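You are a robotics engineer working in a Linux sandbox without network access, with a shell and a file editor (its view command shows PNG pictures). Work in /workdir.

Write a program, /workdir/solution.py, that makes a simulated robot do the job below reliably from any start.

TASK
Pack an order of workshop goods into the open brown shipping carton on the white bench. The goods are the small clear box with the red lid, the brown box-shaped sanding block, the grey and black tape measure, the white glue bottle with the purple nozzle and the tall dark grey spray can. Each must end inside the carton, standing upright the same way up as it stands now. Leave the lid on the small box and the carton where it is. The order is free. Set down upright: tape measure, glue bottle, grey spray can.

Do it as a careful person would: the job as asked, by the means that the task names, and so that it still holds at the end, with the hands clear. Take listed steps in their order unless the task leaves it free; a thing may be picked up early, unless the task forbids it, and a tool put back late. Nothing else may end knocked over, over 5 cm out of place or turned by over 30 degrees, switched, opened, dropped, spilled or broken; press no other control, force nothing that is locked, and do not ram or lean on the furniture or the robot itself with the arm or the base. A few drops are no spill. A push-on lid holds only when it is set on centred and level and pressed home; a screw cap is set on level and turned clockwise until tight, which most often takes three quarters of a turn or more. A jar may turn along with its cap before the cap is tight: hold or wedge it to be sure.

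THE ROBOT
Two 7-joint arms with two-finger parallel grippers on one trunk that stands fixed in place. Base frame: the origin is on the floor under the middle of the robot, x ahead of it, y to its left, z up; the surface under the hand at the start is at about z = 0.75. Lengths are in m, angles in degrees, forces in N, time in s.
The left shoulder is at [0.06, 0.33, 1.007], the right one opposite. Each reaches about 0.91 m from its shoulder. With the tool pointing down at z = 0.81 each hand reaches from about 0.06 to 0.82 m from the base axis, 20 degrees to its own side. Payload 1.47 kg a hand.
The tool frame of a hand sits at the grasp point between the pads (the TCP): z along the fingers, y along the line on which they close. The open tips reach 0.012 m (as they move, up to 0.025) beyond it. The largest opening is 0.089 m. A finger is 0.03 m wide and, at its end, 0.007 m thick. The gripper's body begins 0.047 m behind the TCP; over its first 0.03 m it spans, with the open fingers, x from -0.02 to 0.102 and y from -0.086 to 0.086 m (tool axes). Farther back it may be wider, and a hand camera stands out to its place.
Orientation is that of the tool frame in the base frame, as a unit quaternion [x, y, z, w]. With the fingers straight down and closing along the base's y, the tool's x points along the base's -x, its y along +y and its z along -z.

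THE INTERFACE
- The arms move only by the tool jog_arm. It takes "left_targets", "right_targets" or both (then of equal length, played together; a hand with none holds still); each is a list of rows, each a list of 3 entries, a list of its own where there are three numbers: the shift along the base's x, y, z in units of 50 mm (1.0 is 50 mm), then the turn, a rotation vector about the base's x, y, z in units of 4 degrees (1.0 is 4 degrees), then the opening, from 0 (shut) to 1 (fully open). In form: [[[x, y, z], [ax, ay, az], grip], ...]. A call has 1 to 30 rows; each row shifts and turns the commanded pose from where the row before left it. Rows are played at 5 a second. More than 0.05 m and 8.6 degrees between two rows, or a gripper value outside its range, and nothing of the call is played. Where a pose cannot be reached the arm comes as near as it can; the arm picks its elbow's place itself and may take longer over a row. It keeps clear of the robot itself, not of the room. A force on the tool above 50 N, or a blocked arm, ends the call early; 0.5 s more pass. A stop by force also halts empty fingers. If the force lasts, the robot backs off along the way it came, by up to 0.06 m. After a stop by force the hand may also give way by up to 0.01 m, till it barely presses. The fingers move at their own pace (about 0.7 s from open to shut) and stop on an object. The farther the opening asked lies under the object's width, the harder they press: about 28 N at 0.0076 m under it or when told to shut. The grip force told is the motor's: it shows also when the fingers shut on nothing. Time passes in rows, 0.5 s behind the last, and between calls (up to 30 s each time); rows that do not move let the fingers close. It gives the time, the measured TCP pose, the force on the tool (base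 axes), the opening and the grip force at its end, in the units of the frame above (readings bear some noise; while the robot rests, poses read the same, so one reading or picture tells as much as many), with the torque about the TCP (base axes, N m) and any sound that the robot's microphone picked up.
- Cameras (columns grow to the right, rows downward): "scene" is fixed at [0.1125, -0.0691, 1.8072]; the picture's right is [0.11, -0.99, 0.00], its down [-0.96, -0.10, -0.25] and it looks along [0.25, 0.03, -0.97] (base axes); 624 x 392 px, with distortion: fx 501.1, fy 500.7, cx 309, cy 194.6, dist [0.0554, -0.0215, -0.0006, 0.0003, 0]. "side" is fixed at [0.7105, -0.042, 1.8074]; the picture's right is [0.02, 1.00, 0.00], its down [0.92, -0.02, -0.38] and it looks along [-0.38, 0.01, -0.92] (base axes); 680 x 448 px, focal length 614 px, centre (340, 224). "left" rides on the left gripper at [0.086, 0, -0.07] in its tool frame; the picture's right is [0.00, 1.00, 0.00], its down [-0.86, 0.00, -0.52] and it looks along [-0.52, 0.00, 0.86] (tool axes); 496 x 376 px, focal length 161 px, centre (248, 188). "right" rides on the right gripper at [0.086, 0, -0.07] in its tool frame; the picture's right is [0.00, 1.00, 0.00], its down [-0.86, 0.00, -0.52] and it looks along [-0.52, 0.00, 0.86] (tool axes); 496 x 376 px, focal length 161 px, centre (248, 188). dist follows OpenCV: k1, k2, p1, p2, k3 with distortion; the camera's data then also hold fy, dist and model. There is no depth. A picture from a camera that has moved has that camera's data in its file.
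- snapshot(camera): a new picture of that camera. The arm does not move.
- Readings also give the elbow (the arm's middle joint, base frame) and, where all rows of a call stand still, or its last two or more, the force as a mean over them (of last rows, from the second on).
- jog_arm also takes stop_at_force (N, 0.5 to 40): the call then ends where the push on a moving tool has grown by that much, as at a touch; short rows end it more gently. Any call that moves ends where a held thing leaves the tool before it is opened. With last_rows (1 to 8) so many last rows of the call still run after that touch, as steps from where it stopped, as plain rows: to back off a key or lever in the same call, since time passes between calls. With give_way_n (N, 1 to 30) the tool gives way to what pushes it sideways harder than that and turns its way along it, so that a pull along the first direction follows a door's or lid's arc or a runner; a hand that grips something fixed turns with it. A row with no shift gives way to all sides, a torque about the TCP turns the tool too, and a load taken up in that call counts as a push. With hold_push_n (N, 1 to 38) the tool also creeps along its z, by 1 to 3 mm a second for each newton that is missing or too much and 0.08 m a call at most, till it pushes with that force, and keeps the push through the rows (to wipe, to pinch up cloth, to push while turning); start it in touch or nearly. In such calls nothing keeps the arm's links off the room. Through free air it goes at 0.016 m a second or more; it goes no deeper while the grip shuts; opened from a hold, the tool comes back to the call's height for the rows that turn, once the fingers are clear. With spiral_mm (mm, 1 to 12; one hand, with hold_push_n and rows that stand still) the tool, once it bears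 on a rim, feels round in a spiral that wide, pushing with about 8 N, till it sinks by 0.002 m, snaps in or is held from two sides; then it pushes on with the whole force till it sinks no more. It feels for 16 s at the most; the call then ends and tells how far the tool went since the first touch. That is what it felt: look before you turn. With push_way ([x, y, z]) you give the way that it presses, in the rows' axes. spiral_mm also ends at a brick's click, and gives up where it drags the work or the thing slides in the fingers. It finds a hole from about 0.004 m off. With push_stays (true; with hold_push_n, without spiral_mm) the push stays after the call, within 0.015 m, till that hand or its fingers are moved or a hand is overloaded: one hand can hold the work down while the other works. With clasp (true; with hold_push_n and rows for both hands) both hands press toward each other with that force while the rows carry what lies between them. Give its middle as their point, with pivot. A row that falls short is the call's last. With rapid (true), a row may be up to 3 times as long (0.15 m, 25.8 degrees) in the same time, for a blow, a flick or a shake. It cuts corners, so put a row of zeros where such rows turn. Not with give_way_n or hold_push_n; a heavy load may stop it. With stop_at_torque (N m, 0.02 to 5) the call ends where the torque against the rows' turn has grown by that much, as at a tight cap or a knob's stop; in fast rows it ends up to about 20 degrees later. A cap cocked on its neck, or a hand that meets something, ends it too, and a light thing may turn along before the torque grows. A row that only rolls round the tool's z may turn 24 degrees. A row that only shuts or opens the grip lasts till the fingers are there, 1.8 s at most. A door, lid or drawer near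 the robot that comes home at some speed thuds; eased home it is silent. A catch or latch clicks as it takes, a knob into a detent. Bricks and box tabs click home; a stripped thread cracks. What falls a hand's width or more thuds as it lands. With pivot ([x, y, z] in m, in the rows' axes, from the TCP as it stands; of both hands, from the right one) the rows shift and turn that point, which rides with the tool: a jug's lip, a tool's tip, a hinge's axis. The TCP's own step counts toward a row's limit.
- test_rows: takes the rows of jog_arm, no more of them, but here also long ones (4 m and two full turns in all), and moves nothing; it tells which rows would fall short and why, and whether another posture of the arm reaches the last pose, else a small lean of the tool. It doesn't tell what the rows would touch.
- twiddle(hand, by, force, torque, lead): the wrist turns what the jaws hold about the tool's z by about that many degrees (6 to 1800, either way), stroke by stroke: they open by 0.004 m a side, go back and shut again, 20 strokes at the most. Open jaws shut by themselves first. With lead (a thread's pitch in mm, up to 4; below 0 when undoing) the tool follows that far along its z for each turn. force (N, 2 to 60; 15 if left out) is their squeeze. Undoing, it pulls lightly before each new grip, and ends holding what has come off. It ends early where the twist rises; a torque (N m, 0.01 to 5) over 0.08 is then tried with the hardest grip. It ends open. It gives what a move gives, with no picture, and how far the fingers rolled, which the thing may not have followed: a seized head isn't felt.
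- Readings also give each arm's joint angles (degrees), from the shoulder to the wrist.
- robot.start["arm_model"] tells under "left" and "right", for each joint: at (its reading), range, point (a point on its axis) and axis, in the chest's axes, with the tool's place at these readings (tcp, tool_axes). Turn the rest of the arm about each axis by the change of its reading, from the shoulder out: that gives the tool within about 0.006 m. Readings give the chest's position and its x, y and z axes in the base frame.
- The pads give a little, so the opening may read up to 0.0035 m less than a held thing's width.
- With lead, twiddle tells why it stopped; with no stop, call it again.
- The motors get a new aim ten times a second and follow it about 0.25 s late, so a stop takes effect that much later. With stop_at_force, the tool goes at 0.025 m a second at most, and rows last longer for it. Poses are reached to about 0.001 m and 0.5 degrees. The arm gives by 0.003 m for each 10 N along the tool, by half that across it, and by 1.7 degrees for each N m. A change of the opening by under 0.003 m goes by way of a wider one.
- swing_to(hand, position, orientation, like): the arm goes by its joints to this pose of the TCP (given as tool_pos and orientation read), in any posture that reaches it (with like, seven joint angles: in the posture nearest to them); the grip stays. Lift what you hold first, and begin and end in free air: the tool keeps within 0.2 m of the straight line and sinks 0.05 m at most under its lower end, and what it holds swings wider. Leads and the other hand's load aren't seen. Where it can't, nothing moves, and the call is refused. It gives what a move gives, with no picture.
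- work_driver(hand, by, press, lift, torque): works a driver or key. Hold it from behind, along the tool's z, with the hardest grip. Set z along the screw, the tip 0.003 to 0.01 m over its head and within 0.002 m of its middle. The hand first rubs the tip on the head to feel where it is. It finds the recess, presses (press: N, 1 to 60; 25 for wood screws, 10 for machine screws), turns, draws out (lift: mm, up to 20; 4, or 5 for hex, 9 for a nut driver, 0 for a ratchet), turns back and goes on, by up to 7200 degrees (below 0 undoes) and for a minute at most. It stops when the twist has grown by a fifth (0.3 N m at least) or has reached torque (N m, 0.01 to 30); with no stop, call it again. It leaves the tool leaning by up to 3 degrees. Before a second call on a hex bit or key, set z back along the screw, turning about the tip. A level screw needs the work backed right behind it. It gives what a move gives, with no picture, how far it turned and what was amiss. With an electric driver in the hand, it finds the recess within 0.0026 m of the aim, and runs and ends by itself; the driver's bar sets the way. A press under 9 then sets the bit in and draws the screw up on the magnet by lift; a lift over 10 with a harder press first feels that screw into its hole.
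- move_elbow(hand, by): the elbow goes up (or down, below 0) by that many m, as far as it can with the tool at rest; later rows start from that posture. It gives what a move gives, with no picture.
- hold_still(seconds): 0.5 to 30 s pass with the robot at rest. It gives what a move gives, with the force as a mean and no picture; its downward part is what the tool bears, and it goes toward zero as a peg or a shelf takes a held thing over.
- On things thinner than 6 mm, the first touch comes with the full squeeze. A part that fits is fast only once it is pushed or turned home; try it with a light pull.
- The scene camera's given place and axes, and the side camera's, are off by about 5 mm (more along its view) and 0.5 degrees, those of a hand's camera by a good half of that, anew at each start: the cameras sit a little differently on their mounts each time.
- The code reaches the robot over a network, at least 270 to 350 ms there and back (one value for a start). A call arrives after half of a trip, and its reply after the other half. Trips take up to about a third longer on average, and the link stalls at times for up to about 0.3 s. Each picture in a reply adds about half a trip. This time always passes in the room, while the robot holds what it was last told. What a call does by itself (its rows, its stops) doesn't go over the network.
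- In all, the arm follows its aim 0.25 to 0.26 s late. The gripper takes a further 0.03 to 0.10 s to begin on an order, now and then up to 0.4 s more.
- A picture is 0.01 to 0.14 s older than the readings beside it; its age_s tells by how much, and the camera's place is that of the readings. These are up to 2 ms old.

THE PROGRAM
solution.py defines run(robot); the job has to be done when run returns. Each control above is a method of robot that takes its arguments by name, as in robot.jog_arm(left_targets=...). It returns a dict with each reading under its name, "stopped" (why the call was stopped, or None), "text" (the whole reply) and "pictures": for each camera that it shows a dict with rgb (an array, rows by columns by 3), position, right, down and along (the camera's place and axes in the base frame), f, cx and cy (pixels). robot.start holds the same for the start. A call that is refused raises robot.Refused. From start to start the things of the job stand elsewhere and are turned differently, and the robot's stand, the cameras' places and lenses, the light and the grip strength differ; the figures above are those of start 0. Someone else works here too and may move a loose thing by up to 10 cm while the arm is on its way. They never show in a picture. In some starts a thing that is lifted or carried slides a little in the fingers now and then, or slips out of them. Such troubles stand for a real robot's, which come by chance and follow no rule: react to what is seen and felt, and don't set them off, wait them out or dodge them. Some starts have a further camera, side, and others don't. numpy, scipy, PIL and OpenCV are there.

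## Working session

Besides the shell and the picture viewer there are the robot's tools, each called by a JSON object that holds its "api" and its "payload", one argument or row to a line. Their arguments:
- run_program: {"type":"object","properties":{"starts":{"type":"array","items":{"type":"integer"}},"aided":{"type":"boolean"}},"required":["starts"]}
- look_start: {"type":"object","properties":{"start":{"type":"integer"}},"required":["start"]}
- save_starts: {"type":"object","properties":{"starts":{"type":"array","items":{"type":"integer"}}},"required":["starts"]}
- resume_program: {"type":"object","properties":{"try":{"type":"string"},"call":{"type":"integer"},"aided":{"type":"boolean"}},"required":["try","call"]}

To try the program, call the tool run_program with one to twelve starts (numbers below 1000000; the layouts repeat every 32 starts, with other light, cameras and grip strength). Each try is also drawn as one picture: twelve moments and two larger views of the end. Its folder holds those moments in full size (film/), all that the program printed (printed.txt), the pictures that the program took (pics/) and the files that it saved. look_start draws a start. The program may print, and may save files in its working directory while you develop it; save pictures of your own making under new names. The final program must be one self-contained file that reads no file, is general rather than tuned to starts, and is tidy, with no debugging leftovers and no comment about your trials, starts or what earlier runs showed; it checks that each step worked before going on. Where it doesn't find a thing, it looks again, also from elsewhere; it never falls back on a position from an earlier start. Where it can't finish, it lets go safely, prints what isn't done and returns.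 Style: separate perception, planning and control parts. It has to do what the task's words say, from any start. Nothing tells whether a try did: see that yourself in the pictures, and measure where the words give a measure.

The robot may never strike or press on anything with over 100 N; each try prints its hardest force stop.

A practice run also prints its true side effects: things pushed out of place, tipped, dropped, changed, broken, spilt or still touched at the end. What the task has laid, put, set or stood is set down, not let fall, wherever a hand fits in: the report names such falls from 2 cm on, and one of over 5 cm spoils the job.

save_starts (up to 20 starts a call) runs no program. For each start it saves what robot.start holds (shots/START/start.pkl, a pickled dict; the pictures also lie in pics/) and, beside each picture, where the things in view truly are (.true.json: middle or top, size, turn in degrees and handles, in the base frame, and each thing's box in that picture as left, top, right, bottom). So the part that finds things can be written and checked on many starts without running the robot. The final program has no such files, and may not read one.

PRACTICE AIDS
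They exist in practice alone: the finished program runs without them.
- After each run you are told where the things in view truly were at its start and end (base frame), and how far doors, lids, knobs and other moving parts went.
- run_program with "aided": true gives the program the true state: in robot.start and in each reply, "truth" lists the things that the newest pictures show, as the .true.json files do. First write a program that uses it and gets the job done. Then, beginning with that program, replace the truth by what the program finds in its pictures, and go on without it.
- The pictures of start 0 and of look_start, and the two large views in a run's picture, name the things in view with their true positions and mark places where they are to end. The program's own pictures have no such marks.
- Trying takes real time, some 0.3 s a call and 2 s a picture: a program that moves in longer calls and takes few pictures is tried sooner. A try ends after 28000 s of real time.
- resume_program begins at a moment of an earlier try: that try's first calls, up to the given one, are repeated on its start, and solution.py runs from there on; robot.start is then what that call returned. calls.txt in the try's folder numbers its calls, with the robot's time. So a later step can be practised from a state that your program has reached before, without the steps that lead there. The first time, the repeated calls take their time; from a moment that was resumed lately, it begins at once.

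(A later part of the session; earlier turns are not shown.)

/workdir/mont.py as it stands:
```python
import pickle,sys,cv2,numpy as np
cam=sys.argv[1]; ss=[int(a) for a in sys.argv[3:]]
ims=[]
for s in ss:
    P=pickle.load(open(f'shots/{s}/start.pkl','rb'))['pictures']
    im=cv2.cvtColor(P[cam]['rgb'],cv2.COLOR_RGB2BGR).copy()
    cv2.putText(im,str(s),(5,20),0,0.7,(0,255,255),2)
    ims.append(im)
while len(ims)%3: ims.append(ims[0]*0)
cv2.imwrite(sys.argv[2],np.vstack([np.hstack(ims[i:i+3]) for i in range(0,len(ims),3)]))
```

View /workdir/tmp/m1.png

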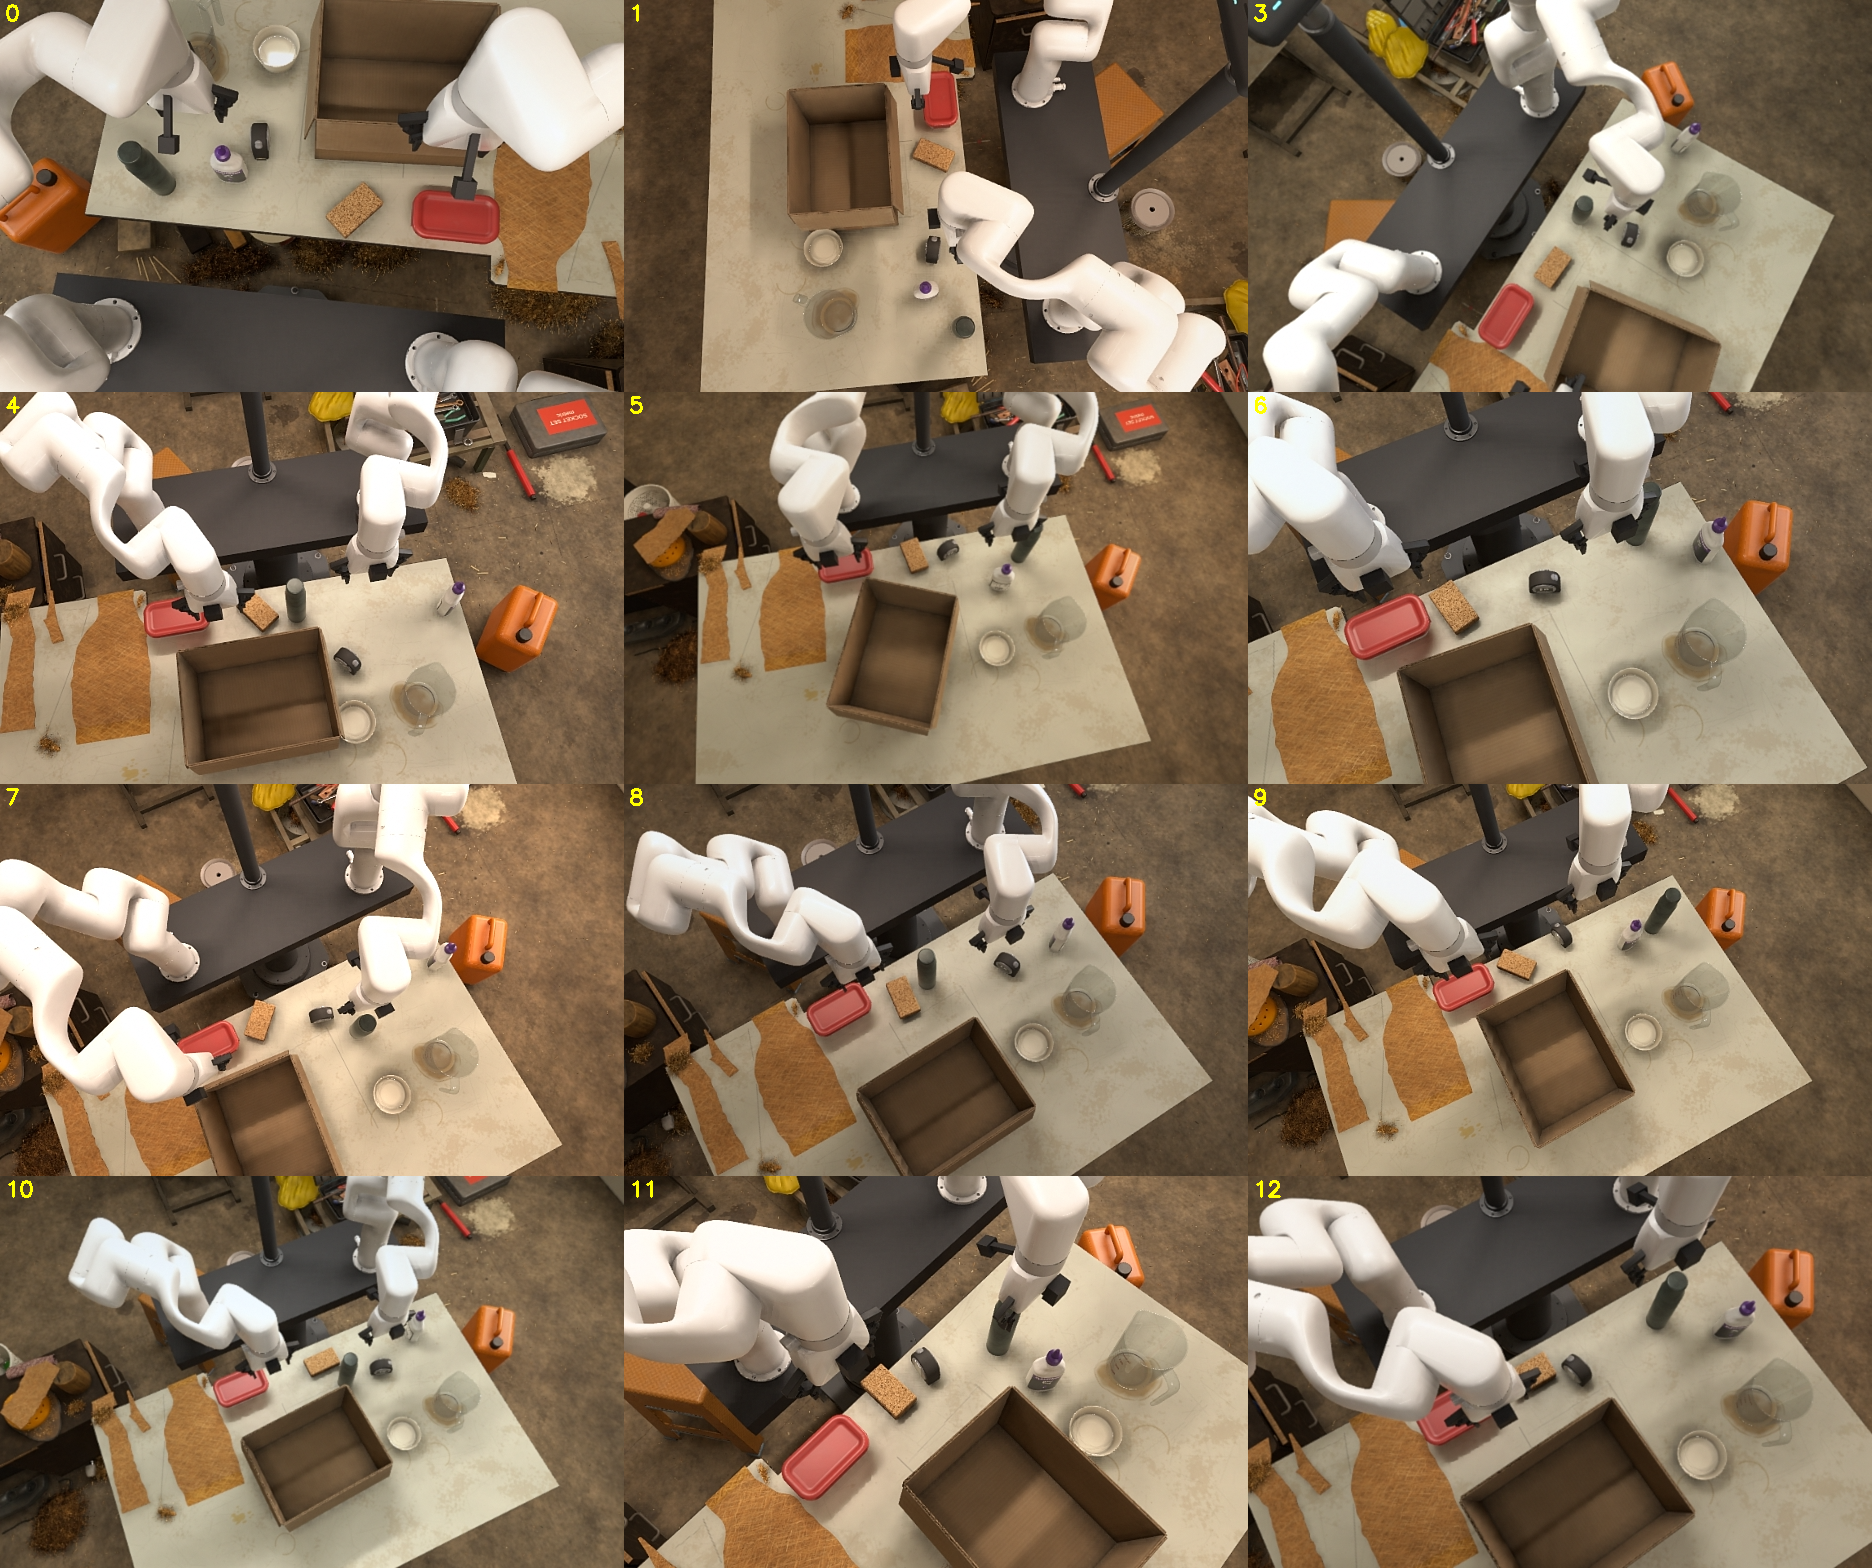

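```bash
cd /workdir; python3 mont.py right tmp/m3.png 1 3 5 7 12 15 23 24 27; python3 - <<'E'
import pickle,cv2,json,numpy as np
ims=[]
for s in [0,1,3,4,5,6,7,8,9,10,11,12,13,15,16,17,18,19,20,21,22,23,24,25,26,27,28,29,30,31]:
  for cam in ['left','side','right']:
    th=json.load(open(f'shots/{s}/pics/000_{cam}.true.json'))['things']
    for t in th:
        if t['name']=='peg box' and 'box' in t:
            im=cv2.imread(f'shots/{s}/pics/000_{cam}.png')
            l,tp,r,b=t['box']; cx,cy=(l+r)//2,(tp+b)//2
            im=cv2.copyMakeBorder(im,100,100,100,100,0)
            c=im[cy+100-50:cy+100+50,cx+100-65:cx+100+65]
            if c.shape[:2]!=(100,130): continue
            c=cv2.resize(c,None,fx=3,fy=3,interpolation=cv2.INTER_CUBIC)
            cv2.putText(c,f'{s}{cam}',(5,20),0,0.7,(0,255,255),2)
            ims.append(c)
print(len(ims))
ims=ims[:16]
while len(ims)%4: ims.append(ims[0]*0)
cv2.imwrite('tmp/m4.png',np.vstack([np.hstack(ims[i:i+4]) for i in range(0,len(ims),4)]))
E
```

```text
43
```

View /workdir/tmp/m4.png

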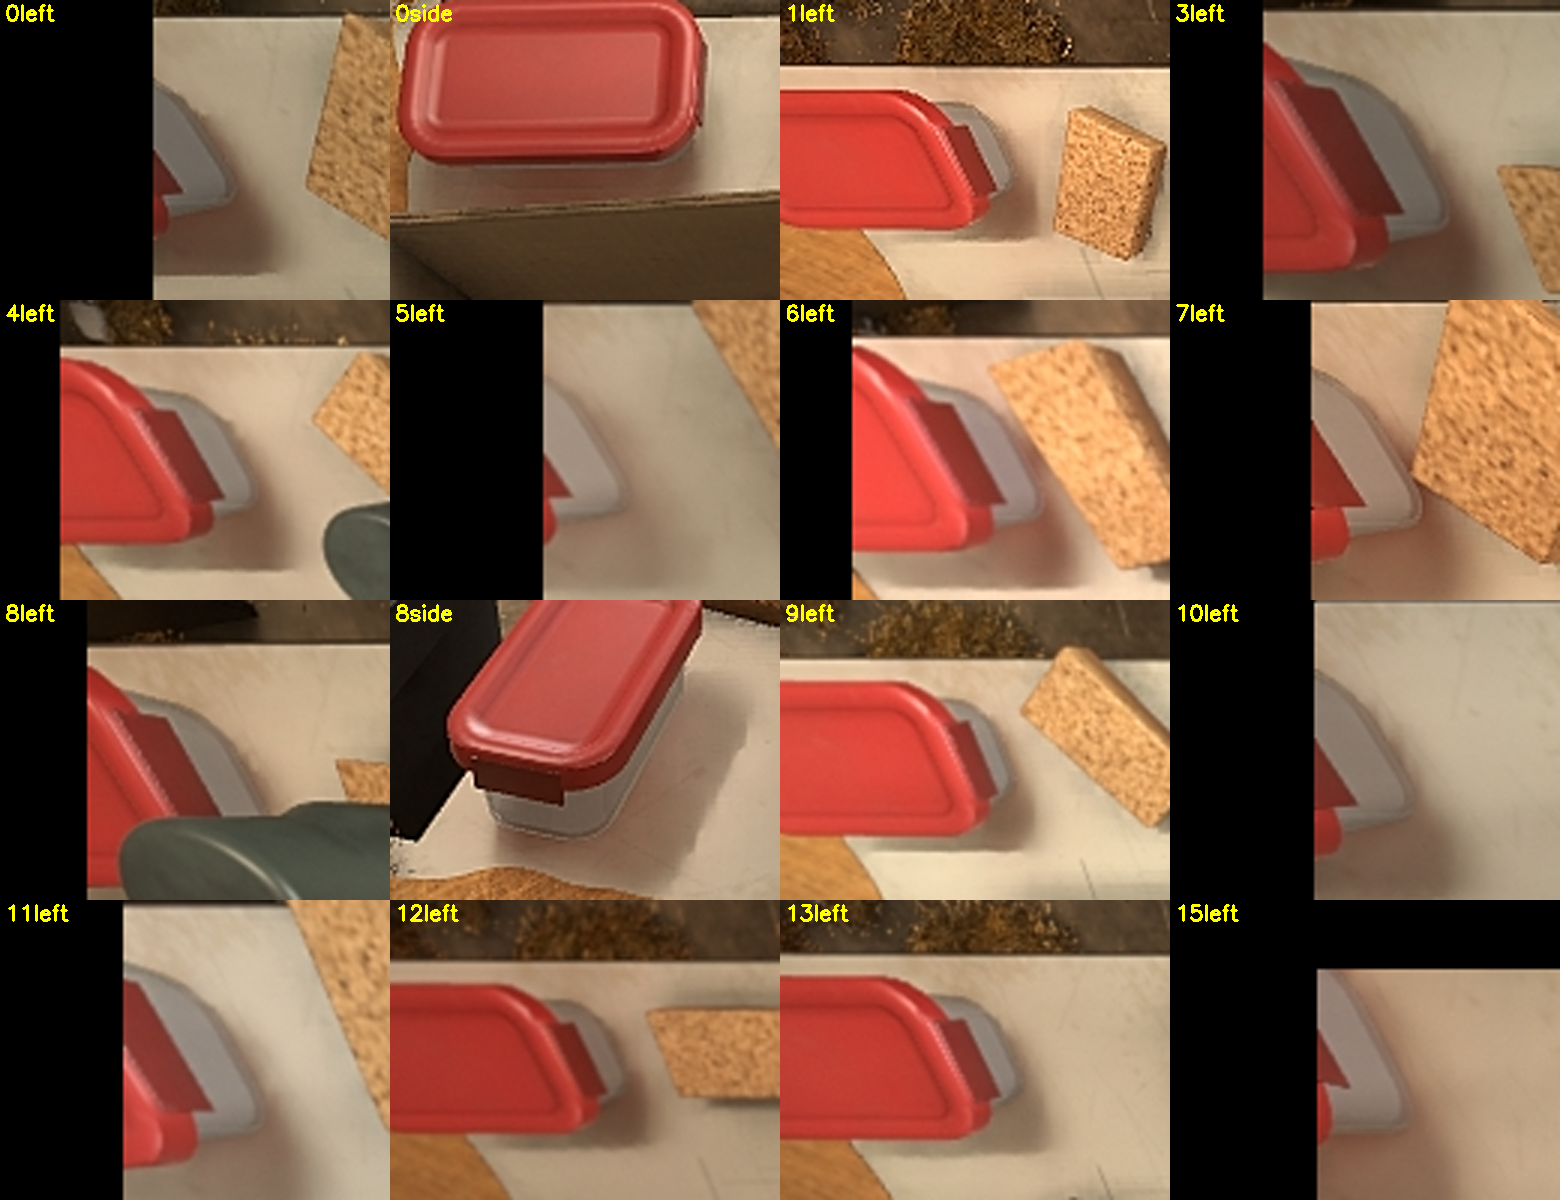

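```bash
cd /workdir; mkdir -p dev; cat > dev/xlib.py <<'E'
import numpy as np, cv2, json, time
from scipy.spatial.transform import Rotation as Rot
np.set_printoptions(precision=4,suppress=True,linewidth=200)
def frame(z,x):
    z=np.array(z,float);z/=np.linalg.norm(z);x=np.array(x,float);x-=z*(x@z);x/=np.linalg.norm(x)
    return np.column_stack([x,np.cross(z,x),z])
def down(yaw):
    return Rot.from_euler('z',yaw,degrees=True).as_matrix()@np.diag([-1.,1,-1])
class B:
    def __init__(s,robot):
        s.r=robot;s.last=robot.start;s.grip={h:min(1,robot.start[h+'_width']/0.0889) for h in('left','right')}
        s.truth={}
        s.upd(robot.start)
    def upd(s,r):
        if 'left_tool_pos' in r: s.last=r
        for t in r.get('truth',[]) or []:
            if isinstance(t,dict): s.truth[t['name']]=t
        return r
    def pose(s,h): return np.array(s.last[h+'_tool_pos']),Rot.from_quat(s.last[h+'_orientation']).as_matrix()
    def plan(s,h,p,R):
        p0,R0=s.pose(h)
        d=np.zeros(3) if p is None else np.array(p)-p0
        w=np.zeros(3) if R is None else Rot.from_matrix(R@R0.T).as_rotvec(degrees=True)
        return d,w
    def go(s,h,p=None,R=None,g=None,step=0.04,ang=7,**kw):
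        return s.go2({h:(p,R,g)},step,ang,**kw)
    def go2(s,T,step=0.04,ang=7,n=1,**kw):
        P={h:s.plan(h,p,R) for h,(p,R,g) in T.items()}
        for h,(p,R,g) in T.items():
            if g is not None: s.grip[h]=g
        for d,w in P.values(): n=max(n,int(np.ceil(np.linalg.norm(d)/step)),int(np.ceil(np.linalg.norm(w)/ang)))
        k=n
        while k>0:
            m=min(k,30);k-=m
            r=s.upd(s.r.jog_arm(**{h+'_targets':[[(d/n/0.05).tolist(),(w/n/4).tolist(),float(s.grip[h])]]*m for h,(d,w) in P.items()},**kw))
            if r['stopped']: print('STOP',r['stopped']);break
        for h,(p,R,g) in T.items():
            d,w=s.plan(h,p,R)
            print(h,'at',np.array(r[h+'_tool_pos']),'err %.4f %.1f'%(np.linalg.norm(d),np.linalg.norm(w)),'w',r[h+'_width'],'gf',r[h+'_gripper_force'],'F',r[h+'_force'],'T',r[h+'_wrist_torque'])
        return r
    def snap(s,c): return s.upd(s.r.snapshot(camera=c))
E
cat > dev/e1.py <<'E'
def run(robot):
    b=B(robot)
    print(robot.start.keys()); print(robot.start['truth'])
    r=b.go('right',[0.35,-0.55,1.05],down(90))
    print(r.keys(),r['pictures'].keys());print(r['text'])
    r=b.go('right',[0.35,-0.50,0.83],down(90))
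    r=b.snap('right');print(r.keys(),r['text'])
    R=frame([0,1,-1],[0,-1,-1])
    b.go('right',[0.35,-0.45,0.85],R)
    b.go('right',[0.35,-0.44,0.80],R)
    b.snap('right');b.snap('scene')
    b.go('right',[0.35,-0.46,0.95],R)
    b.go('right',[0.30,-0.34,0.95],down(0))
    b.go('right',[0.29,-0.34,0.88],frame([1,0,-1.7],[-1,0,0]))
    b.snap('right')
    b.go('right',[0.27,-0.34,0.81],frame([1,0,-1.7],[-1,0,0]))
    b.snap('right');b.snap('scene')
    b.go('right',[0.29,-0.34,0.88],frame([1,0,-1.7],[-1,0,0]))
    b.go('right',[0.38,-0.34,0.85],down(0))
    b.snap('right')
E
cat dev/xlib.py dev/e1.py > solution.py
```

```text
(no output)
```

{"api": "run_program", "payload": {
  "starts": [0],
  "aided": true
}}

```text
start 0: the program ran to its end; ended at 18 s after 17 calls; force stops 0; side effects: none; picture: runs/003_start0/film.png
truly, at the start (base frame, m): peg box middle [0.35, -0.34, 0.78], turned -90.0 degrees; carton top [0.594, -0.203, 0.756], turned 92.0 degrees; sanding block middle [0.353, -0.14, 0.765], turned 138.0 degrees; tape measure middle [0.484, 0.075, 0.783], turned -174.0 degrees; glue bottle middle [0.409, 0.128, 0.837], turned -90.0 degrees; grey primer can middle [0.371, 0.274, 0.857], turned 56.0 degrees; lid middle [0.35, -0.34, 0.809], turned -90.0 degrees; open cardboard box middle [0.597, -0.201, 0.86], turned 92.0 degrees; measuring jug middle [0.685, 0.24, 0.822], turned -30.0 degrees; latex dish middle [0.7, 0.065, 0.775], turned -90.0 degrees; tiny coir wisp middle [0.266, -0.448, 0.754]
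truly, at the end (base frame, m): peg box middle [0.35, -0.34, 0.78], turned -90.0 degrees; carton top [0.594, -0.203, 0.756], turned 92.0 degrees; sanding block middle [0.353, -0.14, 0.765], turned 138.0 degrees; tape measure middle [0.484, 0.075, 0.783], turned -174.0 degrees; glue bottle middle [0.409, 0.128, 0.837], turned -90.0 degrees; grey primer can middle [0.371, 0.274, 0.857], turned 56.0 degrees; lid middle [0.35, -0.34, 0.809], turned -90.0 degrees; tiny coir wisp middle [0.266, -0.448, 0.754]; pale coir ply middle [0.415, -0.529, 0.752], its own corners [[0.246, -0.465, 0.752], [0.249, -0.564, 0.752], [0.582, -0.626, 0.752], [0.587, -0.443, 0.752]], 100% lying open; long coir sheet middle [0.425, -0.529, 0.751], its own corners [[0.226, -0.464, 0.751], [0.228, -0.564, 0.751], [0.622, -0.626, 0.751], [0.629, -0.446, 0.751]], 100% lying open; open cardboard box middle [0.597, -0.201, 0.86], turned 92.0 degrees; measuring jug middle [0.685, 0.24, 0.822], turned -30.0 degrees; narrow coir offcut middle [0.305, -0.682, 0.753], its own corners [[0.263, -0.677, 0.753], [0.275, -0.709, 0.753], [0.343, -0.685, 0.753], [0.339, -0.658, 0.753]], 100% lying open; pointed coir offcut middle [0.267, -0.682, 0.751], its own corners [[0.189, -0.684, 0.751], [0.189, -0.69, 0.751], [0.347, -0.683, 0.751], [0.342, -0.654, 0.751]], 100% lying open; latex dish middle [0.7, 0.065, 0.775], turned -90.0 degrees; fine coir wisp middle [0.609, -0.69, 0.754]
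 T [-0.02, 0.02, 0.0]
dict_keys(['stopped', 'text', 'time', 'left_tool_pos', 'left_orientation', 'left_force', 'left_wrist_torque', 'left_width', 'left_gripper_force', 'left_joint angles', 'left_elbow', 'right_tool_pos', 'right_orientation', 'right_force', 'right_wrist_torque', 'right_width', 'right_gripper_force', 'right_joint angles', 'right_elbow', 'right hand out of reach, approached as far as the arm can', "right joints allow a turn about the tool's z of", 'chest position', 'chest axes', 'truth', 'pictures']) dict_keys([])
time: 2.6
left_tool_pos: [0.4349, 0.1578, 1.032]
left_orientation: [0.0, 1.0, 0.0, 0.0]
left_force: [0.8, -0.4, -0.6]
left_wrist_torque: [-0.01, -0.04, 0.01]
left_width: 0.0889
left_gripper_force: 0.0
left_joint angles: [39.8, -13.2, -13.7, 119.7, -3.2, 73.2, -152.6]
left_elbow: [0.0552, 0.35, 1.3051]
right_tool_pos: [0.3644, -0.447, 1.0685]
right_orientation: [-0.495, 0.869, 0.001, 0.002]
right_force: [-0.4, 0.1, 0.4]
right_wrist_torque: [-0.02, 0.02, 0.0]
right_width: 0.0891
right_gripper_force: 0.1
right_joint angles: [119.6, -103.4, -21.3, 115.5, -63.0, 156.5, -175.5]
right_elbow: [0.2195, -0.5771, 0.9897]
right hand out of reach, approached as far as the arm can: row 9 (row 9: the arm would meet the robot's body; short by 0.011 m and 3.0 degrees)
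right joints allow a turn about the tool's z of: [360.0, 0.0]
chest position: [0.0001, 0.0, 1.0072]
chest axes: [[1.0, 0.0001, 0.0], [-0.0001, 1.0, 0.0], [0.0, 0.0, 1.0]]
right at [ 0.3643 -0.4469  1.0688] err 0.2451 30.7 w 0.0891 gf 0.2 F [0.2, 0.7, -0.2] T [0.0, 0.02, -0.01]
dict_keys(['stopped', 'text', 'taken', 'truth', 'pictures']) taken
right at [ 0.3644 -0.4468  1.0676] err 0.2181 54.0 w 0.0891 gf 0.0 F [0.2, -0.2, 0.0] T [0.01, -0.03, -0.02]
right at [ 0.3644 -0.4468  1.0677] err 0.2682 54.0 w 0.0891 gf 0.0 F [-0.7, -0.5, -0.3] T [0.0, 0.0, 0.0]
right at [ 0.3644 -0.4468  1.0677] err 0.1193 54.0 w 0.0891 gf 0.1 F [-0.5, -0.6, 0.4] T [-0.01, -0.02, 0.0]
right at [ 0.2994 -0.3397  0.949 ] err 0.0012 0.3 w 0.0891 gf 0.1 F [0.7, 0.2, -0.4] T [-0.01, 0.01, -0.01]
right at [ 0.293  -0.3399  0.8948] err 0.0151 6.1 w 0.0891 gf 0.0 F [-0.2, -0.4, 0.5] T [0.02, -0.04, 0.0]
right at [ 0.293  -0.3401  0.8949] err 0.0880 6.1 w 0.0891 gf 0.0 F [0.0, 0.6, 0.3] T [0.04, 0.02, 0.01]
right at [ 0.2941 -0.3402  0.8948] err 0.0154 6.1 w 0.0891 gf 0.0 F [0.2, -0.5, 0.5] T [0.02, 0.0, 0.02]
right at [ 0.3794 -0.3404  0.8493] err 0.0010 0.4 w 0.0891 gf 0.1 F [-0.2, 0.1, -1.1] T [-0.01, -0.03, -0.02]
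```

```bash
cd /workdir; ls runs/003_start0 runs/003_start0/*/ ; cat runs/003_start0/calls.txt; head -c 1500 runs/003_start0/printed.txt
```

```text
runs/003_start0:
calls.txt
film
film.png
pics
printed.txt
solution.py

runs/003_start0/film/:
00_0s.png
01_0s.png
02_5s.png
03_5s.png
04_7s.png
05_7s.png
06_12s.png
07_12s.png
08_14s.png
09_14s.png
10_18s.png
11_18s.png

runs/003_start0/pics/:
000_left.json
000_left.png
000_right.json
000_right.png
000_scene.json
000_scene.png
000_side.json
000_side.png
003_right.json
003_right.png
007_right.json
007_right.png
008_scene.json
008_scene.png
013_right.json
013_right.png
015_right.json
015_right.png
016_scene.json
016_scene.png
019_right.json
019_right.png
1 2.6 s jog_arm
2 3.6 s jog_arm
3 3.9 s snapshot
4 5.0 s jog_arm
5 6.0 s jog_arm
6 6.3 s snapshot
7 6.8 s snapshot
8 7.9 s jog_arm
9 10.5 s jog_arm
10 12.3 s jog_arm
11 12.6 s snapshot
12 13.7 s jog_arm
13 14.0 s snapshot
14 14.4 s snapshot
15 15.6 s jog_arm
16 17.2 s jog_arm
17 17.5 s snapshot
dict_keys(['stopped', 'text', 'time', 'left_tool_pos', 'left_orientation', 'left_force', 'left_wrist_torque', 'left_width', 'left_gripper_force', 'left_joint angles', 'left_elbow', 'right_tool_pos', 'right_orientation', 'right_force', 'right_wrist_torque', 'right_width', 'right_gripper_force', 'right_joint angles', 'right_elbow', 'chest position', 'chest axes', 'truth', 'pictures', 'arm_model'])
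[{'name': 'peg box', 'centre': [0.35, -0.34, 0.78], 'size': [0.162, 0.09, 0.061], 'yaw': -90.0, 'tilt': 0, 'foot_top_z': [0.75, 0.811]}, {'name': 'carton', 'top': [0.594, -0.203, 0.756], 'size': [0.321, 0.241], 'yaw': 92.0}, {'name': 'sanding block', 'centre': [0.353, -0.14, 0.765], 'size': [0.11, 0.062, 0.03], 'yaw': 138.0, 'tilt': 0, 'foot_top_z': [0.75, 0.78]}, {'name': 'tape measure', 'centre': [0.484, 0.075, 0.783], 'size': [0.072, 0.032, 0.067], 'yaw': -174.0, 'tilt': 1, 'foot_top_z': [0.75, 0.817]}, {'name': 'glue bottle', 'centre': [0.409, 0.128, 0.837], 'size': [0.066, 0.042, 0.175], 'yaw': -90.0, 'tilt': 0, 'foot_top_z': [0.75, 0.925]}, {'name': 'grey primer can', 'centre': [0.371, 0.274, 0.857], 'size': [0.052, 0.052, 0.215], 'yaw': 56.0, 'tilt': 0, 'foot_top_z': [0.75, 0.965]}, {'name': 'lid', 'centre': [0.35, -0.34, 0.809], 'size': [0.17, 0.098, 0.017], 'yaw': -90.0, 'tilt': 0, 'foot_top_z': [0.801, 0.818]}, {'name': 'open cardboard box', 'centre': [0.597, -0.201, 0.86], 'size': [0.368, 0.287, 0.22], 'yaw': 92.0, 'tilt': 0, 'foot_top_z': [0.75, 0.97]}, {'name': 'measuring
```

View /workdir/runs/003_start0/film.png

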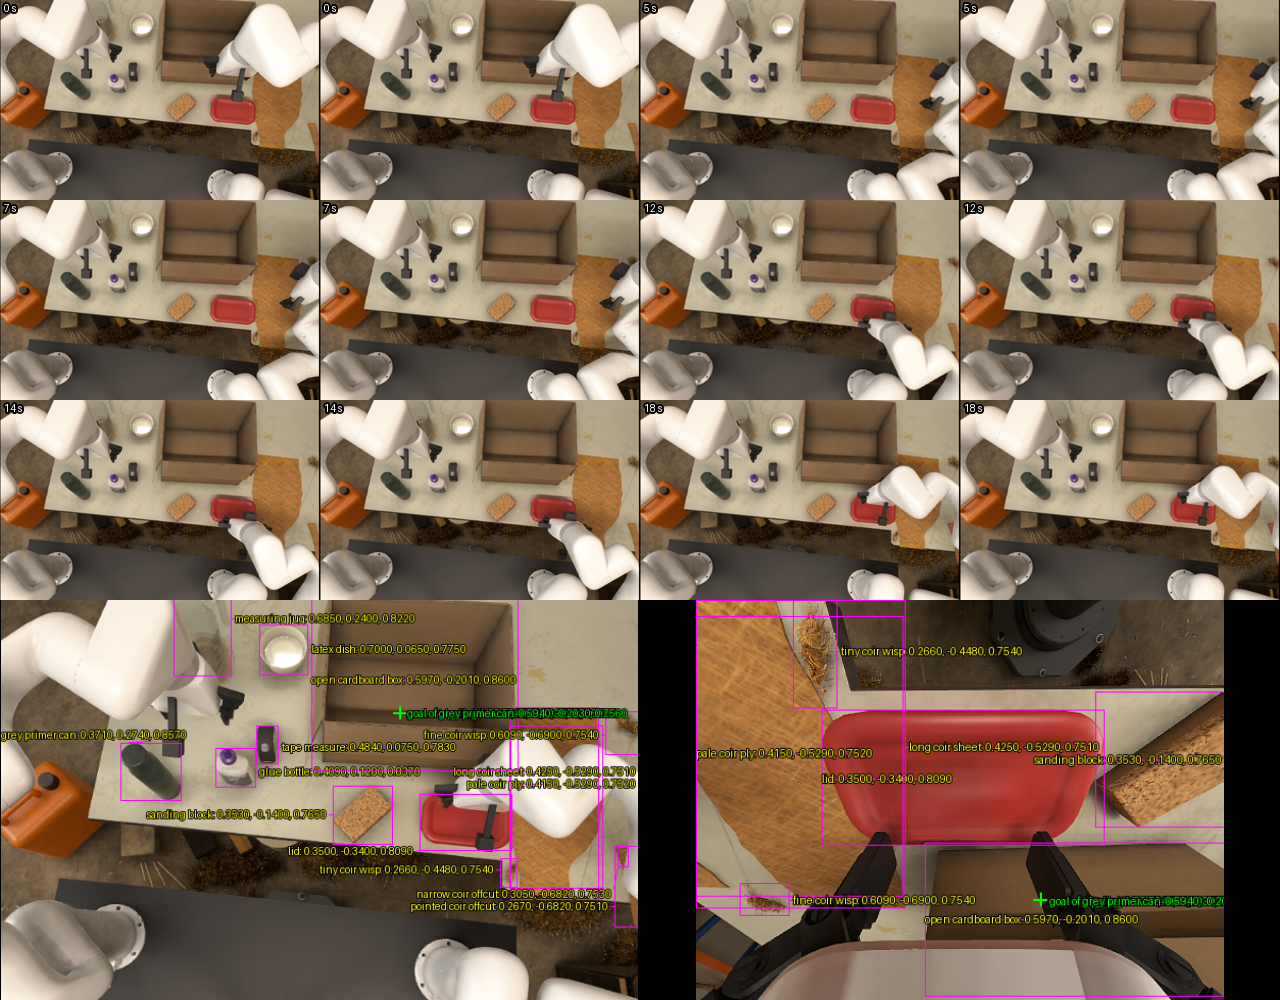

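```bash
cd /workdir; cat >> dev/xlib.py <<'E'

def rodr(a,t):
    K=np.array([[0,-a[2],a[1]],[a[2],0,-a[0]],[-a[1],a[0],0]])
    return np.eye(3)+np.sin(t)*K+(1-np.cos(t))*K@K
class Kin:
    def __init__(s,start,h):
        m=start['arm_model'][h];C=np.array(start['chest axes']).T;c=np.array(start['chest position'])
        s.q0=np.radians(m['at']);s.lim=np.radians(m['range'])
        s.P=np.array(m['point'])@C.T+c;s.A=np.array(m['axis'])@C.T;s.A/=np.linalg.norm(s.A,axis=1)[:,None]
        s.t=C@np.array(m['tcp'])+c;s.R=C@np.array(m['tool_axes']).T
    def fk(s,q):
        R=np.eye(3);t=np.zeros(3);P=[];A=[]
        for i in range(7):
            P.append(R@s.P[i]+t);A.append(R@s.A[i])
            Q=rodr(s.A[i],q[i]-s.q0[i]);t=t+R@(s.P[i]-Q@s.P[i]);R=R@Q
        return R@s.t+t,R@s.R,np.array(P),np.array(A)
    def ik(s,p,R,q,pref=None):
        q=np.array(q,float)
        for it in range(100):
            t,Rc,P,A=s.fk(q)
            e=np.r_[p-t,0.3*Rot.from_matrix(R@Rc.T).as_rotvec()]
            J=np.vstack([np.cross(A,t-P).T,0.3*A.T])
            Ji=J.T@np.linalg.inv(J@J.T+1e-4*np.eye(6))
            dq=Ji@e
            if it<70: dq+=(np.eye(7)-Ji@J)@(-0.5*q*np.array([0,0,1,0,1,0,0]))
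            q=np.clip(q+dq*min(1,0.4/max(1e-9,np.abs(dq).max())),s.lim[:,0],s.lim[:,1])
        return q,np.linalg.norm(e)
    def solve(s,p,R):
        best=None
        for j7 in (-2.5,0,2.5):
            az=np.arctan2(p[1]-s.P[0][1],p[0]-s.P[0][0])*s.A[0][2]
            q,e=s.ik(np.array(p),R,[az,0,0,1.3,0,1.3,j7])
            c=e*1000+abs(q[2])+abs(q[4])
            if best is None or c<best[0]: best=(c,q,e)
        return best[1],best[2]
def swing(b,h,p,R):
    q,e=Kin(b.r.start,h).solve(p,R) if 'arm_model' in b.r.start else KIN[h].solve(p,R)
    print('swing',h,np.degrees(q).round(),e)
    try:
        r=b.upd(b.r.swing_to(hand=h,position=list(map(float,p)),orientation=Rot.from_matrix(R).as_quat().tolist(),like=np.degrees(q).tolist()))
        print(' ->',r['stopped'],r[h+'_joint angles'],r[h+'_tool_pos'],r['time'])
    except b.r.Refused as ex: print('REFUSED',ex)
E
cat > tmp/t.py <<'E'
exec(open('dev/xlib.py').read())
import pickle
d=pickle.load(open('shots/0/start.pkl','rb'))
for h in('left','right'):
    k=Kin(d,h);t,R,P,A=k.fk(np.zeros(7));print(h,t,R,P,A,sep='\n')
k=Kin(d,'right')
for p,R in [([0.35,-0.5,0.83],down(90)),([0.35,-0.44,0.80],frame([0,1,-1],[0,-1,-1])),([0.7,-0.2,0.77],down(180)),([0.58,-0.2,1.18],down(180))]:
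    q,e=k.solve(p,R);print(np.degrees(q),e,k.fk(q)[2][[3,4,6]])
E
python3 tmp/t.py
cat > dev/e1.py <<'E'
def run(robot):
    b=B(robot)
    swing(b,'right',[0.40,-0.5,1.1],down(90))
    r=b.go('right',[0.35,-0.50,0.80],down(90));print(r['right_joint angles'])
    r=b.snap('right')
    R=frame([0,1,-1],[0,-1,-1])
    b.go('right',[0.35,-0.45,0.85],R)
    r=b.go('right',[0.35,-0.44,0.805],R);print(r['right_joint angles'])
    b.snap('right');b.snap('scene')
    b.go('right',[0.35,-0.46,0.87],R)
    R=down(135)@down(90).T@R
    b.go('right',[0.43,-0.44,0.87],R)
    b.go('right',[0.42,-0.42,0.805],R)
    b.snap('right');b.snap('side')
    b.go('right',[0.43,-0.44,0.9],R)
    R=frame([-1,0,-2],[1,0,0])
    b.go('right',[0.43,-0.41,0.9],R)
    r=b.go('right',[0.42,-0.41,0.79],R);print(r['right_joint angles'])
    b.snap('right');b.snap('side');b.snap('scene')
E
cat dev/xlib.py dev/e1.py > solution.py
```

```text
left
[-0.0408  0.33    1.8894]
[[-1.     -0.0003 -0.0001]
 [ 0.0003 -1.     -0.    ]
 [-0.0001 -0.      1.    ]]
[[ 0.0602  0.33    1.0072]
 [ 0.0602  0.33    1.0072]
 [ 0.0602  0.33    1.3002]
 [ 0.1127  0.33    1.3002]
 [ 0.0352  0.3299  1.6426]
 [ 0.0352  0.3299  1.6426]
 [-0.0408  0.33    1.7396]]
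[[ 0.      0.     -1.    ]
 [ 0.0003  1.      0.    ]
 [ 0.0001  0.     -1.    ]
 [ 0.0003  1.      0.    ]
 [ 0.0001  0.     -1.    ]
 [ 0.0003  1.      0.    ]
 [ 0.0001  0.     -1.    ]]
right
[-0.0411 -0.33    1.8896]
[[-1.     -0.0003 -0.0003]
 [ 0.0003 -1.     -0.0001]
 [-0.0003 -0.0001  1.    ]]
[[ 0.06   -0.33    1.0072]
 [ 0.06   -0.33    1.0072]
 [ 0.06   -0.33    1.3002]
 [ 0.1125 -0.33    1.3002]
 [ 0.035  -0.33    1.6428]
 [ 0.035  -0.33    1.6428]
 [-0.041  -0.33    1.7398]]
[[ 0.      0.      1.    ]
 [ 0.0002  1.      0.    ]
 [-0.0001 -0.0001  1.    ]
 [ 0.0002  1.      0.    ]
 [-0.0002 -0.      1.    ]
 [ 0.0003  1.      0.0001]
 [-0.0003 -0.0001  1.    ]]
[-30.3653 -11.5156  -0.0027 154.7507   0.008   36.7797  59.6176] 6.204979496493284e-16 [[ 0.054  -0.3264  1.3048]
 [ 0.2844 -0.4615  1.0768]
 [ 0.35   -0.5     0.9798]]
[-48.0648  12.1749   5.9442 138.2024  33.44    67.1499  24.3109] 3.81187201858709e-16 [[ 0.1395 -0.4103  1.2826]
 [ 0.3187 -0.5655  1.0235]
 [ 0.35   -0.5459  0.9059]]
[11.4907 49.1429  0.0036 77.5304  0.0038 53.3415 11.4803] 3.187300362499838e-16 [[ 0.3109 -0.279   1.1592]
 [ 0.6255 -0.2151  1.0168]
 [ 0.7    -0.2     0.9198]]
[ 14.0469  19.6515   0.0009  55.7666   0.0027 104.5968  14.0353] 4.3379465982692204e-16 [[ 0.2036 -0.2941  1.2655]
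 [ 0.5063 -0.2184  1.4268]
 [ 0.58   -0.2     1.3298]]
```

{"api": "run_program", "payload": {
  "starts": [27]
}}

```text
start 27: the program ran to its end; ended at 22 s after 18 calls; force stops 0; side effects: none; picture: runs/004_start27/film.png
truly, at the start (base frame, m): peg box middle [0.35, -0.34, 0.78], turned -90.0 degrees; carton top [0.73, -0.212, 0.756], turned -85.0 degrees; sanding block middle [0.386, -0.157, 0.765], turned -48.0 degrees; tape measure middle [0.42, 0.053, 0.783], turned -167.0 degrees; glue bottle middle [0.493, 0.322, 0.837], turned -145.0 degrees; grey primer can middle [0.369, 0.185, 0.857], turned 132.0 degrees; narrow coir offcut middle [0.305, -0.682, 0.753], its own corners [[0.263, -0.677, 0.753], [0.275, -0.709, 0.753], [0.343, -0.685, 0.753], [0.339, -0.658, 0.753]], 100% lying open; pointed coir offcut middle [0.267, -0.682, 0.751], its own corners [[0.189, -0.684, 0.751], [0.189, -0.69, 0.751], [0.347, -0.683, 0.751], [0.342, -0.654, 0.751]], 100% lying open; shaggy coir mat middle [0.367, -0.768, 0.751], its own corners [[0.171, -0.732, 0.748], [0.179, -0.805, 0.749], [0.558, -0.811, 0.752], [0.563, -0.726, 0.752]], 100% lying open; coir fluff middle [0.237, -0.783, 0.758]; pale coir ply middle [0.415, -0.529, 0.752], its own corners [[0.246, -0.465, 0.752], [0.249, -0.564, 0.752], [0.582, -0.626, 0.752], [0.587, -0.443, 0.752]], 100% lying open; long coir sheet middle [0.425, -0.529, 0.751], its own corners [[0.226, -0.464, 0.751], [0.228, -0.564, 0.751], [0.622, -0.626, 0.751], [0.629, -0.446, 0.751]], 100% lying open; tiny coir wisp middle [0.266, -0.448, 0.754]; lid middle [0.35, -0.34, 0.809], turned -90.0 degrees; fine coir wisp middle [0.61, -0.69, 0.754]; measuring jug middle [0.685, 0.24, 0.822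], turned -30.0 degrees
truly, at the end (base frame, m): peg box middle [0.35, -0.34, 0.78], turned -90.0 degrees; carton top [0.73, -0.212, 0.756], turned -85.0 degrees; sanding block middle [0.386, -0.157, 0.765], turned -48.0 degrees; tape measure middle [0.42, 0.053, 0.783], turned -167.0 degrees; glue bottle middle [0.493, 0.322, 0.837], turned -145.0 degrees; grey primer can middle [0.369, 0.185, 0.857], turned 132.0 degrees; lid middle [0.35, -0.34, 0.809], turned -90.0 degrees; pale coir ply middle [0.415, -0.529, 0.752], its own corners [[0.246, -0.465, 0.752], [0.249, -0.564, 0.752], [0.582, -0.626, 0.752], [0.587, -0.443, 0.752]], 100% lying open; long coir sheet middle [0.425, -0.529, 0.751], its own corners [[0.226, -0.464, 0.751], [0.228, -0.564, 0.751], [0.622, -0.626, 0.751], [0.629, -0.446, 0.751]], 100% lying open; tiny coir wisp middle [0.266, -0.448, 0.754]; narrow coir offcut middle [0.305, -0.682, 0.753], its own corners [[0.263, -0.677, 0.753], [0.275, -0.709, 0.753], [0.343, -0.685, 0.753], [0.339, -0.658, 0.753]], 100% lying open; pointed coir offcut middle [0.267, -0.682, 0.751], its own corners [[0.189, -0.684, 0.751], [0.189, -0.69, 0.751], [0.347, -0.683, 0.751], [0.342, -0.654, 0.751]], 100% lying open; fine coir wisp middle [0.61, -0.69, 0.754]; shaggy coir mat middle [0.367, -0.768, 0.751], its own corners [[0.171, -0.732, 0.748], [0.179, -0.805, 0.749], [0.558, -0.811, 0.752], [0.563, -0.726, 0.752]], 100% lying open; open cardboard box middle [0.727, -0.214, 0.86], turned -85.0 degrees; measuring jug middle [0.685, 0.24, 0.822], turned -30.0 degrees
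swing right [-27. -19.  -0. 114.   0.  85.  63.] 2.2910883166598603e-16
 -> None [-26.5, -18.9, 0.0, 114.2, -0.1, 84.4, 63.6] [0.3997, -0.5002, 1.1] 2.1
right at [ 0.3511 -0.4998  0.8002] err 0.0011 0.3 w 0.0887 gf 0.0 F [-0.4, -0.5, -0.6] T [0.01, 0.01, -0.02]
[-27.5, -5.9, -2.8, 155.5, -0.6, 30.6, 60.0]
right at [ 0.3491 -0.4504  0.85  ] err 0.0010 0.5 w 0.0887 gf 0.0 F [0.6, 0.1, 0.4] T [0.0, 0.01, -0.01]
right at [ 0.3494 -0.4394  0.8036] err 0.0016 0.3 w 0.0887 gf 0.2 F [-0.5, 0.1, 0.1] T [-0.03, 0.0, 0.01]
[-30.0, 12.0, -12.3, 137.7, 36.1, 69.9, 22.2]
right at [ 0.3506 -0.4595  0.8704] err 0.0009 0.2 w 0.0887 gf 0.2 F [-0.4, 0.7, -0.1] T [-0.01, -0.02, -0.05]
right at [ 0.4298 -0.4405  0.8706] err 0.0008 0.3 w 0.0887 gf 0.0 F [0.8, 0.4, 0.2] T [-0.01, 0.05, -0.04]
right at [ 0.4194 -0.4198  0.8051] err 0.0006 0.5 w 0.0887 gf 0.2 F [0.2, 0.1, 0.1] T [-0.07, -0.02, 0.02]
right at [ 0.4297 -0.4408  0.9004] err 0.0009 0.4 w 0.0887 gf 0.1 F [-0.1, -0.2, -0.5] T [-0.01, 0.02, -0.02]
right at [ 0.4301 -0.41    0.9   ] err 0.0001 0.1 w 0.0887 gf 0.1 F [0.2, -0.3, -0.3] T [0.03, -0.02, 0.01]
right at [ 0.4193 -0.4095  0.7888] err 0.0015 0.2 w 0.0887 gf 0.1 F [0.7, -0.5, -0.4] T [-0.02, 0.0, -0.05]
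[-12.6, 18.0, 2.6, 124.8, -5.7, 63.7, -6.0]
```

```bash
cd /workdir; cat > dev/grid.py <<'E'
import sys,cv2,numpy as np
out,cols,sc=sys.argv[1],int(sys.argv[2]),float(sys.argv[3])
ims=[cv2.resize(cv2.imread(f),None,fx=sc,fy=sc,interpolation=cv2.INTER_CUBIC if sc>1 else cv2.INTER_AREA) for f in sys.argv[4:]]
H=max(i.shape[0] for i in ims);W=max(i.shape[1] for i in ims)
ims=[cv2.copyMakeBorder(i,0,H-i.shape[0],0,W-i.shape[1],0) for i in ims]
for i,f in zip(ims,sys.argv[4:]): cv2.putText(i,f.split('/')[-1][:-4],(5,15),0,0.5,(0,255,255),1)
while len(ims)%cols: ims.append(ims[0]*0)
cv2.imwrite(out,np.vstack([np.hstack(ims[i:i+cols]) for i in range(0,len(ims),cols)]))
E
ls runs/004_start27/pics/*png; python3 dev/grid.py tmp/g.png 2 1.7 $(ls runs/004_start27/pics/*right.png | tail -n +2)
```

```text
runs/004_start27/pics/000_left.png
runs/004_start27/pics/000_right.png
runs/004_start27/pics/000_scene.png
runs/004_start27/pics/000_side.png
runs/004_start27/pics/003_right.png
runs/004_start27/pics/007_right.png
runs/004_start27/pics/008_scene.png
runs/004_start27/pics/012_right.png
runs/004_start27/pics/014_side.png
runs/004_start27/pics/019_right.png
runs/004_start27/pics/020_side.png
runs/004_start27/pics/021_scene.png
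```

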